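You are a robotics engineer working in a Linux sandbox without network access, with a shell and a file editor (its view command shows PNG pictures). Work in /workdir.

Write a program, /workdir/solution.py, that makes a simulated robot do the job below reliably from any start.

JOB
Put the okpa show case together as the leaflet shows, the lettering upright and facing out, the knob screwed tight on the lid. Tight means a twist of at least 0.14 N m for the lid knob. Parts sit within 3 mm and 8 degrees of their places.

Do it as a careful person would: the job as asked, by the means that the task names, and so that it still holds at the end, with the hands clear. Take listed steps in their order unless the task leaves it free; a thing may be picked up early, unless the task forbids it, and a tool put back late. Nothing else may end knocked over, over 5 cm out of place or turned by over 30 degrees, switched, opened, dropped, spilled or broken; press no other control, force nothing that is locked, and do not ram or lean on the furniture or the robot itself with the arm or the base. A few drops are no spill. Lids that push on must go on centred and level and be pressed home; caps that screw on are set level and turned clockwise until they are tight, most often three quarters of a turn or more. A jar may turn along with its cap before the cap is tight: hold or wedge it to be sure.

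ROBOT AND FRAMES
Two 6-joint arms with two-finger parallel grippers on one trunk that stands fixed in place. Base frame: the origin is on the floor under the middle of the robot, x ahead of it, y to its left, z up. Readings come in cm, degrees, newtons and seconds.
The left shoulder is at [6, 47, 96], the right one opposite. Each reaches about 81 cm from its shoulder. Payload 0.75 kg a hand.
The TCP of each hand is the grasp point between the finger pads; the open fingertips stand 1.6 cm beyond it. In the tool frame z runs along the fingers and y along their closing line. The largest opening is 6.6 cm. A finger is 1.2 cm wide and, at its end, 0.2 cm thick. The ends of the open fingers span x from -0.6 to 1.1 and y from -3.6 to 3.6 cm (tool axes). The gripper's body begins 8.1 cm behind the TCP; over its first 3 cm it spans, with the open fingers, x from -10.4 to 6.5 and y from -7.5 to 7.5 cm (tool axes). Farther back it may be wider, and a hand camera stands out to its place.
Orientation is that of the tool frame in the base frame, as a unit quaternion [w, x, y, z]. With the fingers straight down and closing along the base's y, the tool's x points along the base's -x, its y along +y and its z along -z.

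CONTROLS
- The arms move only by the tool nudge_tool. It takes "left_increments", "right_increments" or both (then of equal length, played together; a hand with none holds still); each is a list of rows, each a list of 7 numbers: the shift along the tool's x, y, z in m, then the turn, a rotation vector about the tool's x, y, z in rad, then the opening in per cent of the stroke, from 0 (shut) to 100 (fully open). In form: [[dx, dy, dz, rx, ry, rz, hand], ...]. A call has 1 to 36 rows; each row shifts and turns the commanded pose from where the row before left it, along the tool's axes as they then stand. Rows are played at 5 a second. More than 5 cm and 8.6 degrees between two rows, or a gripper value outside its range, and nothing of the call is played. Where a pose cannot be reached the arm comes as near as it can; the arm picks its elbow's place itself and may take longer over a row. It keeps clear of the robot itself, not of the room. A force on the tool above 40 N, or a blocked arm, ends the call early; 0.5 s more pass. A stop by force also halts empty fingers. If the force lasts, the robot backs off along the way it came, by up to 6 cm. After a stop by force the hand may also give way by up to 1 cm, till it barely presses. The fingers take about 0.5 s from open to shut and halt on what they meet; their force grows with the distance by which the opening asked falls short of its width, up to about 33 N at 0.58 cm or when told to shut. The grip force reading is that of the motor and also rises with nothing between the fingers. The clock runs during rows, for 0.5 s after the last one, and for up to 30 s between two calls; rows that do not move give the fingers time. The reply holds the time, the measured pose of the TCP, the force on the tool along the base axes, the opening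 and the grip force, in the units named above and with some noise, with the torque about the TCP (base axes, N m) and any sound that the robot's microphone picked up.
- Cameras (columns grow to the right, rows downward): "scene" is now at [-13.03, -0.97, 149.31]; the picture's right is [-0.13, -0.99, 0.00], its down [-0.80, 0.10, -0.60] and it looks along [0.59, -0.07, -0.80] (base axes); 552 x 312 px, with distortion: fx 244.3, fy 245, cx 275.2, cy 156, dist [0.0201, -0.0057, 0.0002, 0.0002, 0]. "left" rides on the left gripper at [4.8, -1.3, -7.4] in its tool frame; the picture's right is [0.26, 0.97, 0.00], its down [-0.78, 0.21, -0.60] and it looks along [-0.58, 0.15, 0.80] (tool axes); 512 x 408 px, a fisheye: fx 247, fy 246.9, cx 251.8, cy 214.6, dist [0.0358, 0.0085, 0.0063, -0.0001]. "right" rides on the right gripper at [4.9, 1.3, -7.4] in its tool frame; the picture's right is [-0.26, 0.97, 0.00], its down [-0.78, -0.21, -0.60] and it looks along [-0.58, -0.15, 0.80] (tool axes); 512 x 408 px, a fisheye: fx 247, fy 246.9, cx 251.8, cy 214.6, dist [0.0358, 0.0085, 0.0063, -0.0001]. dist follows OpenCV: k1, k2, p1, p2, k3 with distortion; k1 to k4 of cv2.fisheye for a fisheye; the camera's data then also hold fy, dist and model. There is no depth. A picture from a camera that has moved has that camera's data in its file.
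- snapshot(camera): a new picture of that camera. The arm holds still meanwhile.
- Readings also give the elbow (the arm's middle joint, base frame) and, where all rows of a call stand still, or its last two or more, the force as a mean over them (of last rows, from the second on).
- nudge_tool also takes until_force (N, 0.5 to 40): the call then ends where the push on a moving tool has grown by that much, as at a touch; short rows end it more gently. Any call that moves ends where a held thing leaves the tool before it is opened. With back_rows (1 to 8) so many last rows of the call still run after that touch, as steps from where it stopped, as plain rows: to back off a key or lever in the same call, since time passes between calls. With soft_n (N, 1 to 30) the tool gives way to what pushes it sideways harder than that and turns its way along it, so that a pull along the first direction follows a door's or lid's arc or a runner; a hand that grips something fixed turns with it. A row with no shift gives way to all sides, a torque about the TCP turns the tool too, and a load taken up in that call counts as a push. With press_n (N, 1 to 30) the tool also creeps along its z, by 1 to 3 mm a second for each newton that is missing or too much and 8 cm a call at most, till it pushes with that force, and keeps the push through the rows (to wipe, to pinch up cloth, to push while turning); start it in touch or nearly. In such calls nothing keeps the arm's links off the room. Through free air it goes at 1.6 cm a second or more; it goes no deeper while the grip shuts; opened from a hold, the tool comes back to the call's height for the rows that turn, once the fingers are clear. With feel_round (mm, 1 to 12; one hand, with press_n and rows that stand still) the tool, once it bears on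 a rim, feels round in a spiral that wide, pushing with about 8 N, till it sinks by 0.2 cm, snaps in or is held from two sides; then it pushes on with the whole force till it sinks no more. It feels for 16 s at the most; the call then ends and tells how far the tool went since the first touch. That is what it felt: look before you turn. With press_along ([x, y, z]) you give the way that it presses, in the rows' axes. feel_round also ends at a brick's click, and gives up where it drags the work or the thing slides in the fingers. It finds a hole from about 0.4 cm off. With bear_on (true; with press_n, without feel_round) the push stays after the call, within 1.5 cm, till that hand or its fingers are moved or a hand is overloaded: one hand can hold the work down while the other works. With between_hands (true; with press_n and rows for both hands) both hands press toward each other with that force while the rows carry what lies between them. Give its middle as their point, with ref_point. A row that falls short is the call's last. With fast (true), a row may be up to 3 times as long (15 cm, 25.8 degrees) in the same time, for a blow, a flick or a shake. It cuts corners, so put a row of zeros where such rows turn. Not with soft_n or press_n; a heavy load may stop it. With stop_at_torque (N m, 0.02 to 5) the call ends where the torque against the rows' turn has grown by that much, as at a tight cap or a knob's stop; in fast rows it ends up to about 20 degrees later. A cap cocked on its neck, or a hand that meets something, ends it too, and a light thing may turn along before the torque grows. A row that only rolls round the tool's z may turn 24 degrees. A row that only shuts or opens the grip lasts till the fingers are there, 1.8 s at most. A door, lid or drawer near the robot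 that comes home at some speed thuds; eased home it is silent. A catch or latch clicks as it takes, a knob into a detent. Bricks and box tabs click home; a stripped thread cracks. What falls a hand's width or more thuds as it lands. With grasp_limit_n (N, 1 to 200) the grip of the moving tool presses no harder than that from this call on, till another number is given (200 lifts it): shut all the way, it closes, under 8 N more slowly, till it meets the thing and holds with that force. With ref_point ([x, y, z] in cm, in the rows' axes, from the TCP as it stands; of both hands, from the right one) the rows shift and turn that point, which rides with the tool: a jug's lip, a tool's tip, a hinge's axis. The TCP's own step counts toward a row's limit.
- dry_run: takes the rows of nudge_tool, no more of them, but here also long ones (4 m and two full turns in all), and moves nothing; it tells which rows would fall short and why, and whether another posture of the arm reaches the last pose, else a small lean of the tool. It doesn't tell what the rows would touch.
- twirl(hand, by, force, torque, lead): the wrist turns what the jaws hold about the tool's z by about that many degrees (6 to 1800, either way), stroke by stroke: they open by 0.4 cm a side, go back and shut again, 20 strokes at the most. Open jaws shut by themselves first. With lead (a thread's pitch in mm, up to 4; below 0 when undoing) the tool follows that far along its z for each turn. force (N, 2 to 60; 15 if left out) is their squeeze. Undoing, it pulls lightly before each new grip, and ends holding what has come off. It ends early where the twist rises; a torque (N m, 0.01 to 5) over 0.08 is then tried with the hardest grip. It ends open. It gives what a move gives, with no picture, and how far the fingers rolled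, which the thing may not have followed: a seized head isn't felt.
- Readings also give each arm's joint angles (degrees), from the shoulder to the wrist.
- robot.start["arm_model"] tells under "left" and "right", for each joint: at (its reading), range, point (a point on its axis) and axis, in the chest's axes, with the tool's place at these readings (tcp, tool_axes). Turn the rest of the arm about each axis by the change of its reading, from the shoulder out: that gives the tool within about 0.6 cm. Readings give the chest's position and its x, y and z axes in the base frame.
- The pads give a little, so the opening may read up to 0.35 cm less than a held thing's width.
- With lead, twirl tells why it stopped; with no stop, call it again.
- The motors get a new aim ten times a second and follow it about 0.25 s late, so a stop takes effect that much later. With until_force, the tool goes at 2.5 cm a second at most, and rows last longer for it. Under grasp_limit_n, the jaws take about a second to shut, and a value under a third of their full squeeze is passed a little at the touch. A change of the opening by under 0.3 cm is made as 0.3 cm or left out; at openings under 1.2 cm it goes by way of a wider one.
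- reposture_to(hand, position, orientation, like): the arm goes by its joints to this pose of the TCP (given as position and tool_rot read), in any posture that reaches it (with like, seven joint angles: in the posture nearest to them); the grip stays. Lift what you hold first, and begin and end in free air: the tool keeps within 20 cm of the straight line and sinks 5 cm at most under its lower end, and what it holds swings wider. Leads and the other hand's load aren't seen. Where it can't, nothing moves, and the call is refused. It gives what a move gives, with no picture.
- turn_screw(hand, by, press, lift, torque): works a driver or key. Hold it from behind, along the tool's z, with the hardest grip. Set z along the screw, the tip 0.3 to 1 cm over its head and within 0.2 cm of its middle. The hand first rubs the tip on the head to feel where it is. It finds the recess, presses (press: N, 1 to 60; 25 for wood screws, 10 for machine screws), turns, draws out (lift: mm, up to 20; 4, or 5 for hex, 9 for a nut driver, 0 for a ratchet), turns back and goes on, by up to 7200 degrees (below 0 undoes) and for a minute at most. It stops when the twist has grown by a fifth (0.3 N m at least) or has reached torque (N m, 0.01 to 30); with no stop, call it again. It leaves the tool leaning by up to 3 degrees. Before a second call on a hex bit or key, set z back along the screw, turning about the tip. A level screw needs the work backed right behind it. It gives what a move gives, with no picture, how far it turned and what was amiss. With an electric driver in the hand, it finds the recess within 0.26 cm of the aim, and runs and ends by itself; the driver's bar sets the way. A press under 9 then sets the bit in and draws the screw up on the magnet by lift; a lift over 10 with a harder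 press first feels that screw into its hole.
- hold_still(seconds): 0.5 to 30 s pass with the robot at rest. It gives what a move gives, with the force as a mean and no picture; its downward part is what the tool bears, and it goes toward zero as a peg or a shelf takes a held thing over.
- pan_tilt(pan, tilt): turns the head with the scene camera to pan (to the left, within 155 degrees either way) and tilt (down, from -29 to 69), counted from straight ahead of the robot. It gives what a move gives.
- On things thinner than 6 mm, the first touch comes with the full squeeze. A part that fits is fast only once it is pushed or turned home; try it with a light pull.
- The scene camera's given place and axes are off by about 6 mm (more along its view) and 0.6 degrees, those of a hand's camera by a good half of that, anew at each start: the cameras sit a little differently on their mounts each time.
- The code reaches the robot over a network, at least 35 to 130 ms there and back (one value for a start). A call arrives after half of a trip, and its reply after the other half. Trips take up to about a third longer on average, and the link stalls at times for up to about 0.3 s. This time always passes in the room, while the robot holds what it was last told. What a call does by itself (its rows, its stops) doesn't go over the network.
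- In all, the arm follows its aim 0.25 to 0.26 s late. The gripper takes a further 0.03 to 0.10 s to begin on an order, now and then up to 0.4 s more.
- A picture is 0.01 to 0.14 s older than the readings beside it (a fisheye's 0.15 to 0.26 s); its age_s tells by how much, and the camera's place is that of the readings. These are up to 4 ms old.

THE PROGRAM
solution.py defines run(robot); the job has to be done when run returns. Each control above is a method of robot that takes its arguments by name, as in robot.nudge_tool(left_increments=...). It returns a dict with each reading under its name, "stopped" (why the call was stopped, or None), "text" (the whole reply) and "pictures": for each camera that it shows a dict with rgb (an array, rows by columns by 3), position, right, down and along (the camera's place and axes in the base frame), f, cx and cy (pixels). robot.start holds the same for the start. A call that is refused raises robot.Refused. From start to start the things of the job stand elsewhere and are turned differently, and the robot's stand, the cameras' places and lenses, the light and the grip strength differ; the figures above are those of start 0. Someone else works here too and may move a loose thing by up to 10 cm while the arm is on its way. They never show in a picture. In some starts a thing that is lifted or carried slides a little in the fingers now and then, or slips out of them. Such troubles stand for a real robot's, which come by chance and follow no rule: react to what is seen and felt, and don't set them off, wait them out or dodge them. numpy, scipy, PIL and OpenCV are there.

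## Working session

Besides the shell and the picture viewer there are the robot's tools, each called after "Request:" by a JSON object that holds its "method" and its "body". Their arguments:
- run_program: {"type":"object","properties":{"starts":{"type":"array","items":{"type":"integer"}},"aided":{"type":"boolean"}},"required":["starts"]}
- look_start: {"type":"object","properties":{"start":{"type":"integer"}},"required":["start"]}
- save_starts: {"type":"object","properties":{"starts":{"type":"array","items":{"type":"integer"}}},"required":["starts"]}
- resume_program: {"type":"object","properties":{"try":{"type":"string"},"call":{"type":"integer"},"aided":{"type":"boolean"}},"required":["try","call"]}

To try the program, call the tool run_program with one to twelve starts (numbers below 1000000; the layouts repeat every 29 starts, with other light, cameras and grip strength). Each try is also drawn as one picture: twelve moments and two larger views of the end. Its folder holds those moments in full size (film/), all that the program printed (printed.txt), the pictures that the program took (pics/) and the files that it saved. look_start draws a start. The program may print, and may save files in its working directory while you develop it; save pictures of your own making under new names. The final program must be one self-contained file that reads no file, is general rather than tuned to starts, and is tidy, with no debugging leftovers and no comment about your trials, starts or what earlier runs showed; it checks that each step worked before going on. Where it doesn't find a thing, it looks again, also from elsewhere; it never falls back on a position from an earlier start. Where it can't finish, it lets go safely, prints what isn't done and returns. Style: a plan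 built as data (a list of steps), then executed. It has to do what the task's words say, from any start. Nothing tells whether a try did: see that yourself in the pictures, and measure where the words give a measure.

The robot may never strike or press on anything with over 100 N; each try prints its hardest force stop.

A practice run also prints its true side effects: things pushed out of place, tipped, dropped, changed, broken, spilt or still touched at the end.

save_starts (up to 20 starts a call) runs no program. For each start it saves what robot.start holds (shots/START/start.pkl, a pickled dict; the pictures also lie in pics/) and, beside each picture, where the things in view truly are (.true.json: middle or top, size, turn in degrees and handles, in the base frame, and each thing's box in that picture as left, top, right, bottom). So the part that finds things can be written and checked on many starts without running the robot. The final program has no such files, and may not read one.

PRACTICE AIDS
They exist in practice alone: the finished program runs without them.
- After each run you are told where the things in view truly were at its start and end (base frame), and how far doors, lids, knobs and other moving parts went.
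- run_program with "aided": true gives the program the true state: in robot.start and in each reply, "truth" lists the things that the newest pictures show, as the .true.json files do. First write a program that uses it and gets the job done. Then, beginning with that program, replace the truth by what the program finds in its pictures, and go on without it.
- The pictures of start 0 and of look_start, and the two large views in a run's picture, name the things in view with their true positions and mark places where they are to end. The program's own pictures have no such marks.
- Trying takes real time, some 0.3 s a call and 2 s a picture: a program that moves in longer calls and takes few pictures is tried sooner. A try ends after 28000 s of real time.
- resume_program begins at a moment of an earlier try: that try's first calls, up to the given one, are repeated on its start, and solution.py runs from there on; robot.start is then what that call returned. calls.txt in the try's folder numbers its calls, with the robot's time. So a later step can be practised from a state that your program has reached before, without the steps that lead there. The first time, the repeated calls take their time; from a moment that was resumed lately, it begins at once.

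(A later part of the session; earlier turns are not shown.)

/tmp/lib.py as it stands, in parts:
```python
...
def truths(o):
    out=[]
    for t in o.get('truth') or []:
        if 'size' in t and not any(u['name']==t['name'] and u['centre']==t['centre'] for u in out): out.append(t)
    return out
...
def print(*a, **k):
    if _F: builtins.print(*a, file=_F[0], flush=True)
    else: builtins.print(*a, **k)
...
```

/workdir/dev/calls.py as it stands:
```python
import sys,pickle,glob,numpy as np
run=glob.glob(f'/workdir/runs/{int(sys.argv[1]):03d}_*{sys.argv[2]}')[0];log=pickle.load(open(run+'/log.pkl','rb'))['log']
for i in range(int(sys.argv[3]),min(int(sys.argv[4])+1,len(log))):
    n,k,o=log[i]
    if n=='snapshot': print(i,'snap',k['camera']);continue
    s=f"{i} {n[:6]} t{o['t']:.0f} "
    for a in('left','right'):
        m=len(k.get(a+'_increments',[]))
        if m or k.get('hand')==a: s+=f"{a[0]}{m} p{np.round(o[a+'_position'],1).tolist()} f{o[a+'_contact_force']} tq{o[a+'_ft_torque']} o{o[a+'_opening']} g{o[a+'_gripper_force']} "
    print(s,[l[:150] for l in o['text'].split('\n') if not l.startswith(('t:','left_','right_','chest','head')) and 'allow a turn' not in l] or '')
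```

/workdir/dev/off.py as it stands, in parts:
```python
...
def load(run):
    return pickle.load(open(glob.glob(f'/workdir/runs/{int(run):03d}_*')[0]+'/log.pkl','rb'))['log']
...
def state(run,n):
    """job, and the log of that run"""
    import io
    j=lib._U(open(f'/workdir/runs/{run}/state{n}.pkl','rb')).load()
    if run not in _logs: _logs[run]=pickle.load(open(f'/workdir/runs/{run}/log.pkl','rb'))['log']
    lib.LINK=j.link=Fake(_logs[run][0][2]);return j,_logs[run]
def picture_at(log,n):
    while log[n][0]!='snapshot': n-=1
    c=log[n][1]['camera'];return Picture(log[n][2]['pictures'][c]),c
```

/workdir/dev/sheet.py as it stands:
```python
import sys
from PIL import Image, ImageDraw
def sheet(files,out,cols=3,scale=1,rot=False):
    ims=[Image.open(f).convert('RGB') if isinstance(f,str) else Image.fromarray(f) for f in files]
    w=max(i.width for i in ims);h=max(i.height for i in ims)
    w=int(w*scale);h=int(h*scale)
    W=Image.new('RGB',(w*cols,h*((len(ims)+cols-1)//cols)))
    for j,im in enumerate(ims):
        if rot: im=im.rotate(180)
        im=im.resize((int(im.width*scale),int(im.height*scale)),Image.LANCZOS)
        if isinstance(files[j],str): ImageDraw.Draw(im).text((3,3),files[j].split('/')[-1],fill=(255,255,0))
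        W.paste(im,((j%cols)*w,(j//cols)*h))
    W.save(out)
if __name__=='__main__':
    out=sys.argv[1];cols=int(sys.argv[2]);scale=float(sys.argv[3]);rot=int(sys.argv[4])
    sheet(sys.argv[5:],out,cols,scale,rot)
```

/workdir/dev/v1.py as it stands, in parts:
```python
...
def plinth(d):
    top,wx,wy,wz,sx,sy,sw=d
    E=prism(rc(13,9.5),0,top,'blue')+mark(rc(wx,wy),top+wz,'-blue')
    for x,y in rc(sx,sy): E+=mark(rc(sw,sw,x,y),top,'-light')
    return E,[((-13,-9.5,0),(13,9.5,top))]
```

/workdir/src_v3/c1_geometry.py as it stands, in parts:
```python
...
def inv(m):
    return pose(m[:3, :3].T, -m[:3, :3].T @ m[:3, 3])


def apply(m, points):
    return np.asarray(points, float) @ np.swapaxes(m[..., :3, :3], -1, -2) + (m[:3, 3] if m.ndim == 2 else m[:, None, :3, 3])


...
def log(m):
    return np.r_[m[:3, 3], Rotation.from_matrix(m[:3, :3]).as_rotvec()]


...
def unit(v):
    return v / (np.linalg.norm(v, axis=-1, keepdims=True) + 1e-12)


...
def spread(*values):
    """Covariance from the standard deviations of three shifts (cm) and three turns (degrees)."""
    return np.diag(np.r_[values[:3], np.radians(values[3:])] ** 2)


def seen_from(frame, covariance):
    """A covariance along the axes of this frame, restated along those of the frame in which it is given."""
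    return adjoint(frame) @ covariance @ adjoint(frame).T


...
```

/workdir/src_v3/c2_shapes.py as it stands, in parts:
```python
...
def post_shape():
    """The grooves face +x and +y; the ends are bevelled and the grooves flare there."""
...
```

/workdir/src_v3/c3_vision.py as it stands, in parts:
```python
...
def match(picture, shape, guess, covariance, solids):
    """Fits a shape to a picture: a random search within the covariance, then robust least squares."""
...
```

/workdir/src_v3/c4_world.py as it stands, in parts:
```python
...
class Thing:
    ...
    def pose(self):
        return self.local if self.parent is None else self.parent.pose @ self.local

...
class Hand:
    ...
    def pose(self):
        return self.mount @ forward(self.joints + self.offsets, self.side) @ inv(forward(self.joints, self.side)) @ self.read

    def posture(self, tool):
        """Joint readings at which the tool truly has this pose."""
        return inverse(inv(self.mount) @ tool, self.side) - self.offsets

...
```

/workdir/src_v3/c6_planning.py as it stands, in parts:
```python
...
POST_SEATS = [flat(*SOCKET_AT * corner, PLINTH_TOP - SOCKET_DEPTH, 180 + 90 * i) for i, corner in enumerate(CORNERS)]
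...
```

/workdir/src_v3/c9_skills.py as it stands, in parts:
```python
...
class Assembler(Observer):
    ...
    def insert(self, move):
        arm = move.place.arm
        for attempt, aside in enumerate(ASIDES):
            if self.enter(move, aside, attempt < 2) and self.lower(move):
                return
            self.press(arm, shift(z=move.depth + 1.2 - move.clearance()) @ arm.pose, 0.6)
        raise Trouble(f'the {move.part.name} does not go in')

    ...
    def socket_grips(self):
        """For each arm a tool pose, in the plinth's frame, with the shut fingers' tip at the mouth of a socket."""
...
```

```bash
cd /workdir && export OMP_NUM_THREADS=1; cat /tmp/snap.out | grep ^017; cat > dev/m2.py <<'E'
import sys;sys.path.insert(0,'/workdir/dev')
from off import *
shape=post_shape();E=[]
for run in sys.argv[1:]:
    R=pickle.load(open(f'/tmp/m_{run}.pkl','rb'));log=pickle.load(open(f'runs/{run}/log.pkl','rb'))['log']
    full=max(r['edges'] for r in R if r['name']=='plinth')
    panes={r['n']:r for r in R if 'pane' in r['name'] and 'board' not in r['name']}
    for r in R:
        if r['name']!='plinth' or r['wide'] or r['edges']<full or r['n'] not in panes or r['cam']=='scene' or panes[r['n']]['own']: continue
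        if not any(w in('enter',) for w in r['why']): continue
        pic,_=picture_at(log,r['n']);c=(inv(r['pose'])@panes[r['n']]['pose'])[:3,3]
        seats=sorted(POST_SEATS,key=lambda s:np.linalg.norm(s[:2,3]-c[:2]))[:2];u=unit(seats[0][:3,3]-seats[1][:3,3]);out=[];sh=[]
        for s in seats:
            g=inv(s)@r['camera'];cov=seen_from(inv(g),spread(.06,.06,.06,1.5,1.5,1.5))
            m=match(pic,shape,g,cov,[p@s for p in r['solids']])
            if m is None or not m.good: out.append(np.full(3,np.nan));sh.append(0 if m is None else m.share);continue
            P=r['camera']@inv(m.camera);out.append(apply(P,[0,0,15.5])-apply(s,[0,0,15.5]));sh.append(m.share)
        T=[t for t in truths(log[r['n']][2]) if t['name']=='corner post'];tt=[]
        for s in seats:
            p=(r['pose']@s)[:2,3];t=[t for t in T if np.linalg.norm(t['centre'][:2]-p)<3];tt.append(t[0]['tilt'] if t else None)
        sp=(out[0]-out[1])@u;E.append((sp,tt))
        if np.isnan(sp) or abs(sp)>.2 or any(tt): print(run[4:],r['n'],r['cam'][0],'spread %.2f'%sp,'along %.2f %.2f'%(out[0]@u,-out[1]@u),'side %.2f %.2f'%tuple(o@np.cross(Z,u) for o in out),np.round(sh,2),tt)
z=np.array([e for e,t in E if not any(t)]);print(len(z),np.isnan(z).sum(),np.nanmean(z),np.nanstd(z))
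E
python3 dev/m2.py 017_start27
```

```text
017_start27 1206 1207 3106
017_start7 1035 1036 2591
017_start3 555 556 1259
017_start4 526 527 1205
017_start12 544 545 1218
017_start26 564 565 1277
017_start14 510 511 1100
start27 237 r spread -0.37 along -0.37 0.01 side 0.39 0.03 [0.98 0.96] [0, 0]
start27 282 l spread 0.05 along 0.05 0.01 side -0.13 -0.10 [0.94 0.92] [1, 0]
start27 377 l spread 0.28 along -0.03 0.31 side -0.01 -0.01 [0.65 0.9 ] [0, 1]
start27 379 l spread 0.33 along 0.40 -0.07 side 0.05 0.07 [0.91 0.63] [2, 0]
start27 413 l spread -0.00 along -0.01 0.00 side 0.03 -0.50 [0.67 0.89] [0, 2]
start27 421 l spread -0.18 along -0.17 -0.01 side 0.64 -0.04 [0.92 0.69] [2, 0]
start27 423 l spread -0.11 along -0.13 0.02 side 0.53 0.07 [0.92 0.7 ] [2, 0]
start27 460 l spread 0.08 along -0.29 0.37 side 0.52 0.39 [0.9  0.65] [2, 0]
start27 469 l spread 0.28 along 0.29 -0.01 side -0.28 -0.12 [0.69 0.72] [0, 2]
start27 475 l spread 0.41 along 0.25 0.17 side -0.10 0.53 [0.94 0.66] [2, 0]
start27 477 l spread -0.08 along -0.25 0.17 side 0.55 0.54 [0.85 0.66] [3, 0]
9 0 -0.023970039300828305 0.13341537956927912
```

```bash
cd /workdir && export OMP_NUM_THREADS=1; sed -n 143,167p runs/017_start7/dev.txt | cut -c1-150; python3 dev/lv.py runs/017_start7 3 1 | tr ',' ' ' | grep -o "(3[12][0-9]  '.')\|(39[0-9]  '.')" | tr '\n' ' '; python3 dev/lv.py runs/017_start7 2 1.5 -o 324 325 394 395
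```

```text
  truth [{'name': 'short pane', 'centre': [53.9, -5.2, 82.9], 'yaw': 89.0, 'tilt': 0, 'foot_top_z': [76.6, 89.2]}] [53.74 -5.29 76.43 -0.02  0.08 88.7
short pane    cost 0.7 seat [-11.5   0. ] | r tilt 0 at [ 0.   0.  10.4] c0.4 c0.0 d0
  at grasp [-0.02 -0.08  0.13  0.    0.1  -0.14] [0.25 0.22 0.14 1.01 1.   2.02]
  in hand moved [-0.04  0.    0.01 -0.    0.01  0.  ] [0.24 0.03 0.2  0.7  1.94 0.58] 0.22
  in hand moved [ 0.31  0.01  0.06  0.28 -0.11  0.58] [0.05 0.03 0.08 0.39 0.2  0.28] 0.22
  in hand moved [-0.03 -0.01 -0.01  0.08  0.15  0.01] [0.04 0.03 0.08 0.35 0.24 0.27] 0.22
   line [-0.05  0.06 14.39  0.05 -0.   -0.05]
   line [-0.08  0.06 14.07  0.06  0.04  0.06]
  felt [-0.1   0.02 12.65  0.05  0.2   0.05] -0.82 [2.7 4.  0.2]
  in hand moved [ 0.01 -0.   -0.01 -0.18 -0.25  0.01] [0.09 0.03 0.12 0.52 0.29 0.35] 0.22
  dip [-0.11  0.02 12.63 -0.14  0.45  0.02] 0.11 -0.81 [2.7 4.  0.2]
  felt [-0.27 -0.09 11.59 -0.39  0.52  0.04] -1.85 [-1.2 -1.8  0.5]
   wide 310 l plinth same 0.91 [-0.13  0.02  0.04 -0.19  0.03 -0.3 ]
  in hand moved [ 0.07 -0.    0.01  0.06 -0.04 -0.07] [0.11 0.03 0.15 0.58 0.34 0.43] 0.22
  dip [-0.12  0.01 11.59 -0.32  0.52  0.3 ] 0.12 -1.84 [-1.2 -1.8  0.5]
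  down 10 [-0.13  0.    9.99 -0.31  0.23 -0.08] [0.8 0.3 0.7]
  down 7.5 [-0.14 -0.04  7.45 -0.16  0.27  0.02] [-0.8  0.3  0.8]
  down 5 [-0.08 -0.02  5.05 -0.2   0.13  0.06] [0.4 0.1 1.2]
  down 2.5 [-0.04 -0.03  2.61  0.    0.09 -0.06] [0.5 0.7 1.1]
  down -0.7 [-0.67  0.21  0.51  0.47  1.19  0.22] [-0.4 -1.3 12.9]
   see 319 l short pane 0.12 5 False
   wide 322 l plinth same 0.78 [ 0.07  0.15  0.05  0.07 -0.2   0.64]
  left True [ 0.01  0.15  0.41 -0.86 -1.37  1.19] [0.12 0.06 0.05 0.99 0.54 0.74]
DONE 325 slide in short pane 2 cpu 100
  truth [{'name': 'short pane', 'centre': [30.8, -4.1, 83.5], 'yaw': -92.0, 'tilt': 3, 'foot_top_z': [76.8, 90.2]}] [ 30.72  -4.77  76.48   0.01  -0.0
(310  'l') (319  'l') (320  'r') (322  'l') (325  'r') (328  's') (329  's') (394  'l') (395  'r') (398  's') (399  's') Traceback (most recent call last):
  File "/workdir/dev/lv.py", line 12, in <module>
    i,_,box=a.partition(':');i=int(i);n,k,o=log[i];cam=k['camera'];im=o['pictures'][cam]['rgb'].copy();H,W=im.shape[:2]
                                                       ~^^^^^^^^^^
KeyError: 'camera'
```

View /workdir/pics/a.png

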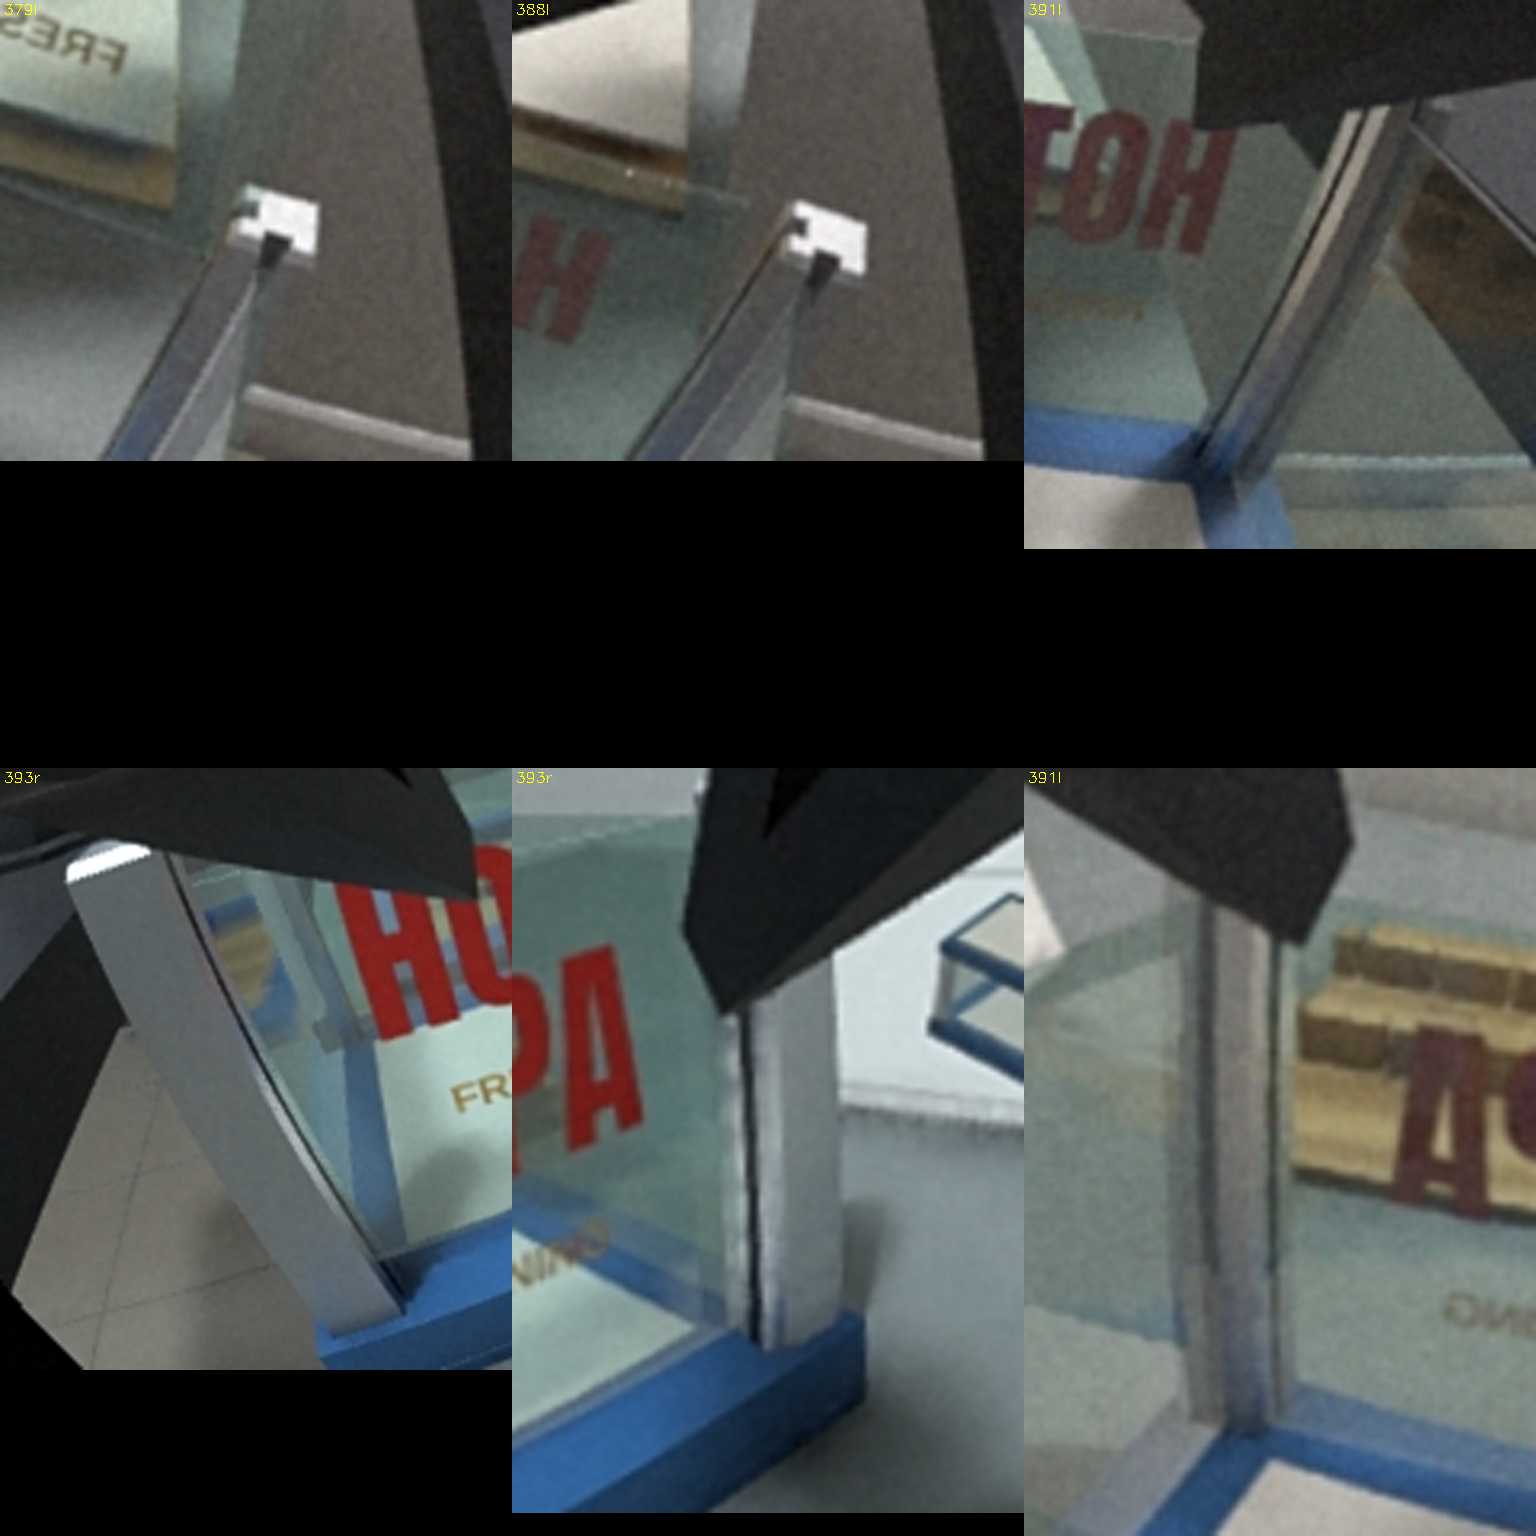

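```bash
cd /workdir && export OMP_NUM_THREADS=1; python3 dev/lv.py runs/017_start7 2 1.2 -o 319 322 325 394; grep -h "down -0.7\|down 0.3\|down 1.3\|down 2.3\|^DONE.*slide\|^[a-z ]*pane  *cost" runs/017_start{1,2,3,4,5,12,14,17,26,0}/dev.txt | awk '/cost/{p=1} p&&/down/{last=$0} /DONE/{print last; p=0}' | tr -d '[]' | awk '{printf "%.1f:%s/%s  ", $2,$5,$11} END{print ""}'
```

```text
-0.7:0.68/13.5  -0.7:-0.09/14.3  -0.7:-0.05/10.  -0.7:-0.06/14.7  -0.7:-0.01/12.8  -0.7:0.11/13.3  -0.7:0.06/6.8  -0.7:-0.07/7.7  -0.7:-0.07/8.3  -0.7:-0.02/14.5  -0.7:-0.11/10.4  -0.7:-0.09/14.2  -0.7:-0.07/11.3  -0.7:-0.02/12.4  0.3:0.48/0.2  1.3:1.33/1.4  -0.7:-0./10.4  -0.7:-0.11/8.9  -0.7:-0.01/11.5  -0.7:0.02/8.3  -0.7:-0.06/15.5  -0.7:0./12.6  -0.7:-0.03/14.3  -0.7:-0.08/4.  -0.7:-0.06/6.5  -0.7:-0.06/11.9  -0.7:-0.03/7.3  -0.7:-0.1/6.5  -0.7:0./6.5  -0.7:-0.07/9.3  -0.7:-0.02/5.5  -0.7:-0.04/14.  -0.7:-0.04/12.1  0.3:0.2/1.2  -0.7:0.06/11.1  -0.7:-0.03/11.3  -0.7:-0.02/11.4  
```

View /workdir/pics/a.png

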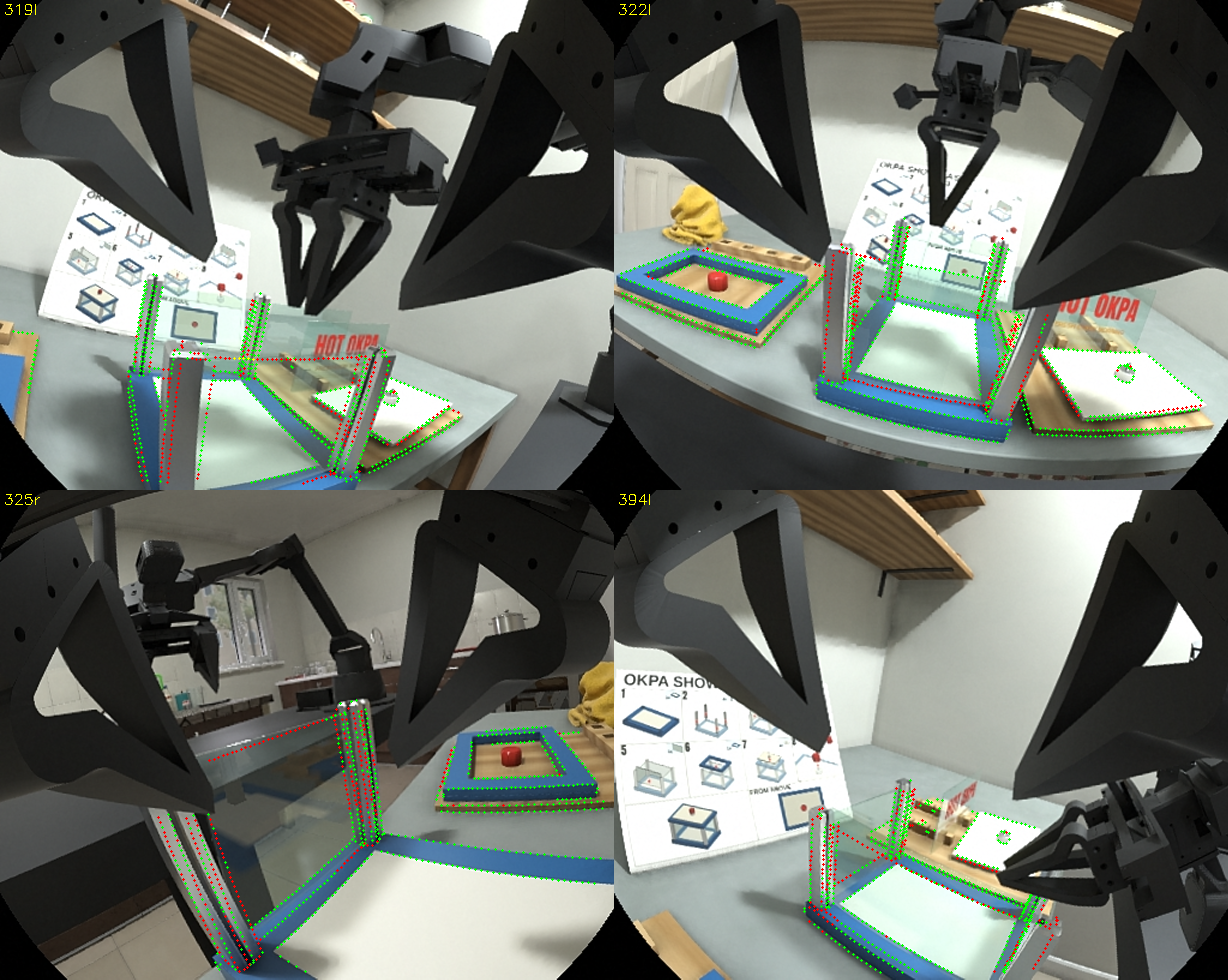

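```bash
cd /workdir && export OMP_NUM_THREADS=1; cat /tmp/snap.out | grep -c ^017; sed -i "s/if not any(w in('enter',) for w in r\['why'\]): continue/if 'confirm' not in r['why']: continue/; s/spread(.06,.06,.06,1.5,1.5,1.5)/spread(.08,.08,.06,2,2,1.5)/; s/ or panes\[r\['n'\]\]\['own'\]//; s/abs(sp)>.2/abs(sp)>.3/" dev/m2.py; python3 dev/m2.py 017_start27 017_start7 017_start3 017_start4 017_start12 017_start26 017_start14 017_start17
```

```text
8
start27 254 r spread 0.54 along 0.49 0.05 side 0.09 0.11 [0.99 0.98] [2, 0]
start27 388 l spread 1.55 along 0.67 0.88 side -0.02 0.02 [0.84 0.72] [3, 4]
start27 391 l spread 1.28 along 0.94 0.34 side -0.15 -0.26 [0.94 0.77] [4, 3]
start27 393 r spread nan along -0.12 nan side -0.09 nan [0.56 0.4 ] [3, 4]
start27 432 l spread 1.62 along 0.93 0.69 side -0.08 -0.10 [0.74 0.91] [4, 3]
start27 435 l spread 1.16 along 0.66 0.49 side 0.11 0.55 [0.78 0.84] [3, 4]
start27 437 r spread 1.53 along 0.54 0.99 side 0.01 0.01 [0.88 1.  ] [3, 4]
start27 486 l spread 1.03 along 1.02 0.01 side -0.43 -0.51 [0.84 0.95] [3, 3]
start27 489 l spread 1.36 along 0.87 0.49 side -0.07 0.36 [0.8  0.81] [3, 3]
start27 491 r spread 1.37 along 0.79 0.58 side -0.05 0.35 [0.91 0.88] [3, 3]
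start7 282 l spread -0.43 along -0.42 -0.01 side -0.56 -0.05 [0.95 0.98] [0, 0]
start7 319 l spread 1.53 along 0.87 0.67 side 0.04 0.11 [0.97 0.98] [4, 3]
start7 322 l spread 1.85 along 0.98 0.87 side -0.07 0.28 [0.9  0.98] [4, 3]
start7 325 r spread 1.66 along 0.75 0.92 side -0.03 -0.05 [0.93 0.99] [3, 4]
start7 394 l spread 1.62 along 0.78 0.84 side -0.63 0.02 [0.79 0.95] [5, 3]
start7 731 l spread 0.65 along 0.56 0.09 side 0.38 0.10 [0.95 0.63] [3, 5]
start7 734 l spread 1.27 along 0.55 0.72 side 0.62 -0.36 [0.88 0.9 ] [5, 3]
start7 736 r spread 0.93 along 0.76 0.18 side -0.14 -0.11 [0.91 0.94] [3, 5]
start3 265 l spread 0.49 along 0.35 0.14 side -0.02 -0.11 [0.97 0.93] [2, 0]
start3 347 l spread -0.06 along 0.07 -0.13 side -0.16 -0.28 [0.82 0.97] [1, 1]
start3 350 l spread 0.34 along 0.17 0.17 side -0.03 0.08 [0.91 1.  ] [1, 1]
start3 352 r spread 0.13 along -0.07 0.20 side -0.10 -0.38 [0.92 0.9 ] [1, 1]
start14 214 r spread -0.45 along 0.04 -0.50 side -0.02 -0.55 [0.8  0.99] [0, 0]
start17 329 r spread -0.55 along -0.04 -0.51 side 0.05 0.64 [0.74 0.91] [0, 0]
33 0 -0.0163131156074244 0.17154243011184506
```

```bash
cd /workdir && export OMP_NUM_THREADS=1; python3 dev/calls.py 17 start7 19 26 | cut -c1-170; python3 dev/calls.py 17 start7 40 41 | cut -c1-170; grep -h "tips\|^plinth" runs/017_start*/dev.txt | cut -c1-120; cat > /tmp/q.py <<'E'
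import sys;sys.path.insert(0,'/workdir/dev')
from off import *
for r in (7,17,1,27,2):
    j,log=state(f'017_start{r}',13)
    for arm,g in j.socket_grips().items(): print(r,arm.name,g[:3,3].round(1),'tilt %.0f az %.0f'%(np.degrees(np.arccos(-g[2,2])),np.degrees(np.arctan2(g[1,2],g[0,2]))),arm.posture(j.plinth.pose@g).round(0))
E
python3 /tmp/q.py; python3 dev/lv.py runs/017_start7 3 1 20:130,130,380,330 22:130,130,380,330 17:130,130,380,330
```

```text
19 nudge_ t31 r10 p[40.0, -5.2, 83.2] f[-2.7, -3.0, 0.8] tq[-0.01, 0.06, -0.06] o0.0 g17.2  
20 snap right
21 nudge_ t34 r8 p[39.8, -5.2, 79.6] f[0.7, 0.3, 2.7] tq[-0.03, 0.05, 0.01] o0.0 g17.2  
22 snap right
23 nudge_ t35 r3 p[39.9, -5.1, 78.9] f[-1.8, -3.4, 1.4] tq[0.0, 0.05, 0.04] o0.0 g17.5  
24 nudge_ t37 l6 p[40.7, 11.0, 77.4] f[0.5, -0.5, 0.9] tq[0.02, 0.04, 0.02] o0.0 g17.0  
25 nudge_ t38 r6 p[40.0, -4.8, 77.9] f[-6.3, -9.0, 10.5] tq[-0.06, 0.09, 0.04] o0.0 g17.5  
26 hold_s t40  
40 nudge_ t65 l6 p[40.7, 11.0, 77.5] f[-2.3, 2.1, 1.0] tq[0.04, 0.04, -0.04] o0.0 g17.4  
41 nudge_ t67 r6 p[40.0, -4.6, 78.3] f[-6.4, -8.3, 19.6] tq[-0.15, 0.14, 0.06] o0.0 g17.2  
  tips [11.23  7.81  1.77] [-11.35   7.6    1.77]
plinth [37.6   4.   74.06  0.    0.   87.79] [37.99  3.96 74.08  0.01  0.01 88.13]
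  tips [-11.33   7.54   2.37] [11.79 -7.83  1.71]
  tips [11.86  7.69  1.61] [11.77 -7.75  1.86]
plinth [35.6  -7.   73.88  0.    0.   -0.19] [36.42 -7.08 73.91 -0.    0.01 -0.87]
  tips [11.27  7.74  1.64] [-11.35   7.76   1.64]
plinth [32.9  -9.   74.08  0.    0.   89.96] [33.55 -9.3  74.11  0.01 -0.   87.53]
  tips [11.89  7.9   1.93] [-11.37  -7.76   1.71]
plinth [40.4  10.   74.11  0.    0.    0.35] [41.07  9.7  74.13 -0.01  0.01  0.25]
  tips [11.75  7.64  2.88] [-11.38  -7.97   1.58]
  tips [11.73  7.69  2.26] [-11.3   -7.9    1.53]
plinth [41.4  10.   73.88  0.    0.    6.93] [41.93  9.35 73.9   0.01  0.01  6.1 ]
  tips [11.12  7.64  1.68] [-11.41   7.87   1.94]
plinth [33.6   4.   73.92  0.    0.   90.45] [34.4   3.97 73.97  0.01  0.01 90.19]
  tips [11.39  7.81  1.96] [-11.31   7.85   1.93]
plinth [38.    7.   73.79  0.    0.   89.24] [38.58  6.96 73.79  0.02  0.01 87.79]
  tips [-11.14   7.86   1.65] [-11.35  -7.79   1.58]
plinth [41.5   6.   74.12  0.    0.    1.75] [41.74  5.   74.18  0.    0.03 -4.7 ]
  tips [11.81  7.78  1.71] [-11.39  -7.74   1.58]
plinth [41.5   6.   74.18  0.    0.    3.3 ] [41.26  5.76 74.18  0.01 -0.01 -0.66]
  tips [-11.25   7.51   1.86] [11.77 -7.99  1.6 ]
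plinth [35.6  -7.   73.97  0.    0.   -0.27] [36.6  -7.64 74.05  0.02  0.02 -0.58]
  tips [11.47  7.64  1.71] [-11.16   7.92   1.67]
plinth [37.4   7.   73.77  0.    0.   91.22] [38.05  7.18 73.82  0.02  0.01 91.93]
  tips [-11.45   7.9    1.64] [12.06 -7.66  2.19]
plinth [40.8   6.   74.24  0.    0.    0.59] [41.54  4.72 74.25 -0.04 -0.01 -3.33]
  tips [-11.39   7.94   1.54] [-11.24  -7.73   2.36]
  tips [-11.32   7.81   1.6 ] [-11.31  -7.67   2.9 ]
  tips [-11.18   7.92   1.58] [-11.33  -7.7    2.36]
  tips [-11.14   7.94   1.65] [-11.25  -7.83   2.23]
plinth [41.3  -6.   74.09  0.    0.   -1.99] [41.75 -5.22 74.06 -0.01 -0.   -1.02]
7 left [-11.4   8.    4.2] tilt 10 az -24 [46. 37. 90. -2. 44. 24.]
7 right [-11.5  -7.9   4.2] tilt 10 az 53 [50. 43. 79.  4. 47. -1.]
17 left [11.5  7.9  4.2] tilt 10 az -52 [33. 51. 63.  2. 55. -1.]
17 right [-11.4  -8.    4.2] tilt 10 az 33 [51. 39. 88.  2. 41.  2.]
1 left [-11.5   7.9   4.2] tilt 10 az -85 [ 63.  40.  85.   5.  46. -26.]
1 right [11.6 -8.   4.2] tilt 10 az 35 [34. 45. 76.  6. 48.  3.]
27 left [-11.4   8.    4.2] tilt 10 az -22 [45. 37. 89.  0. 43.  1.]
27 right [-11.5  -7.9   4.2] tilt 10 az 58 [57. 43. 80. -8. 51. 28.]
2 left [11.4  7.9  4.2] tilt 10 az -136 [ 50.  23. 118.   4.  29.  -2.]
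2 right [-11.4   8.    4.2] tilt 10 az -27 [59. 34. 98. -1. 41. -2.]
```

View /workdir/pics/a.png

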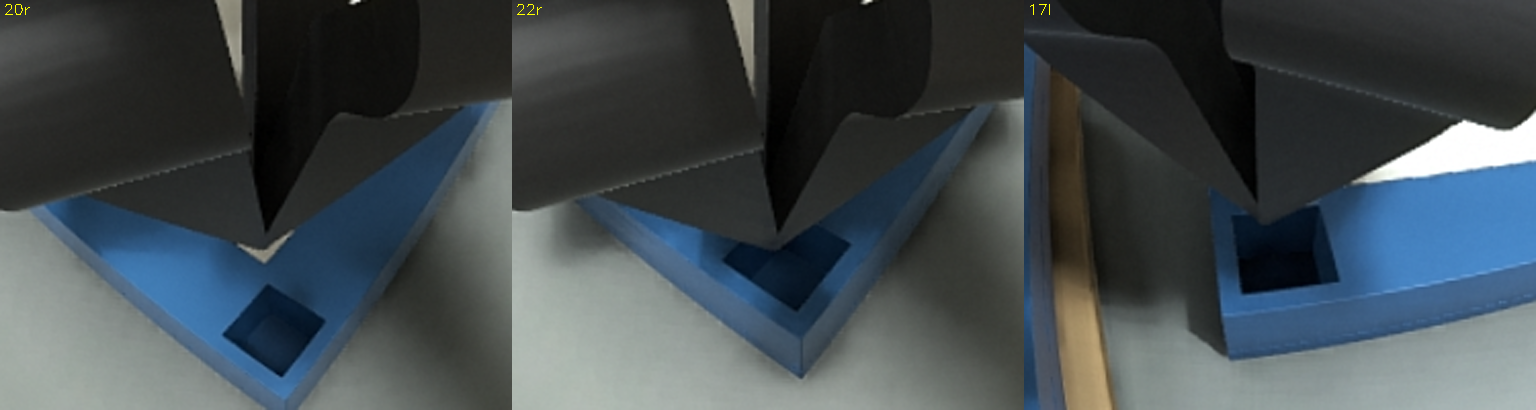

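```bash
cd /workdir && export OMP_NUM_THREADS=1; grep -n "cost\|!!\|TROUBLE" runs/017_start4/dev.txt | tail -28 | cut -c1-190; python3 dev/calls.py 17 start4 486 500 | cut -c1-200
```

```text
337:TROUBLE 493 ['fit', 'carry_out', 'fetch', 'grab', 'approach', 'glide', 'follow']
338:  !! 494 hold_still None ['stops so far: 2, the hardest at 47 N']
339:  !! 495 nudge_tool None ['stops so far: 2, the hardest at 47 N']
340:  !! 496 nudge_tool None ['stops so far: 2, the hardest at 47 N']
341:lettered pane cost 0.1 seat [0. 8.] | l tilt 0 at [1.5 0.  9.6] c0.0 c0.0 d0
342:  !! 499 nudge_tool None ['stops so far: 2, the hardest at 47 N']
343:  !! 501 nudge_tool None ['stops so far: 2, the hardest at 47 N']
346:  !! 503 nudge_tool stopped in row 6 (left hand): the force on the tool passed its limit at 44 N (the readings are from after the stop); the commanded pose is now the measured one ['stop
348:TROUBLE 503 ['fit', 'carry_out', 'fetch', 'grab', 'approach', 'glide', 'follow']
349:  !! 504 hold_still None ['stops so far: 3, the hardest at 47 N']
350:  !! 505 nudge_tool None ['stops so far: 3, the hardest at 47 N']
351:  !! 506 nudge_tool None ['stops so far: 3, the hardest at 47 N']
352:lettered pane cost 0.1 seat [0. 8.] | l tilt 0 at [1.5 0.  9.6] c0.0 c0.0 d0
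353:  !! 509 nudge_tool None ['stops so far: 3, the hardest at 47 N']
354:  !! 511 nudge_tool None ['stops so far: 3, the hardest at 47 N']
356:  !! 513 nudge_tool stopped in row 6 (left hand): the force on the tool passed its limit at 44 N (the readings are from after the stop); the commanded pose is now the measured one ['stop
358:TROUBLE 513 ['fit', 'carry_out', 'fetch', 'grab', 'approach', 'glide', 'follow']
359:  !! 514 hold_still None ['stops so far: 4, the hardest at 47 N']
360:  !! 515 nudge_tool None ['stops so far: 4, the hardest at 47 N']
361:  !! 516 nudge_tool None ['stops so far: 4, the hardest at 47 N']
362:lettered pane cost 0.1 seat [0. 8.] | l tilt 0 at [-1.5  0.   9.6] c0.0 c0.0 d0
363:  !! 519 nudge_tool None ['stops so far: 4, the hardest at 47 N']
365:  !! 521 nudge_tool None ['stops so far: 4, the hardest at 47 N']
367:  !! 523 nudge_tool stopped in row 6 (left hand): the force on the tool passed its limit at 47 N (the readings are from after the stop); the commanded pose is now the measured one ['stop
369:TROUBLE 523 ['fit', 'carry_out', 'fetch', 'grab', 'approach', 'glide', 'follow']
370:  !! 524 hold_still None ['stops so far: 5, the hardest at 47 N']
371:  !! 525 nudge_tool None ['stops so far: 5, the hardest at 47 N']
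372:  !! 526 nudge_tool None ['stops so far: 5, the hardest at 47 N']
486 snap scene
487 snap scene
488 nudge_ t818 l22 p[28.2, 5.7, 95.0] f[-2.2, 4.2, -0.6] tq[-0.02, 0.01, -0.03] o1.85 g0.1  ['stops so far: 1, the hardest at 45 N']
489 snap left
490 nudge_ t821 l6 p[28.5, 6.2, 91.0] f[0.4, -1.1, 10.1] tq[0.02, -0.06, -0.02] o1.85 g0.0  ['stops so far: 1, the hardest at 45 N']
491 snap left
492 nudge_ t823 l6 p[29.0, 6.2, 90.8] f[-1.3, 4.3, 38.7] tq[0.02, -0.3, 0.01] o1.81 g0.0  ['stops so far: 1, the hardest at 45 N']
493 nudge_ t824 l6 p[28.9, 6.3, 90.9] f[-2.5, 2.2, 2.5] tq[-0.04, -0.06, -0.01] o1.85 g0.2  ['stops so far: 2, the hardest at 47 N', 'stopped in row 6 (left hand): the force on the tool passed its lim
494 hold_s t826  ['stops so far: 2, the hardest at 47 N']
495 nudge_ t828 l9 p[28.8, 6.0, 96.6] f[0.4, 0.3, -1.9] tq[-0.08, 0.01, 0.09] o1.85 g0.1  ['stops so far: 2, the hardest at 47 N']
496 nudge_ t833 l22 p[30.2, 39.2, 105.7] f[1.7, -2.6, 1.9] tq[0.04, 0.06, 0.04] o1.85 g0.1  ['stops so far: 2, the hardest at 47 N']
497 snap scene
498 snap scene
499 nudge_ t838 l14 p[28.3, 5.3, 95.0] f[-2.0, 3.3, -1.3] tq[-0.02, 0.03, 0.06] o1.85 g0.1  ['stops so far: 2, the hardest at 47 N']
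500 snap left
```

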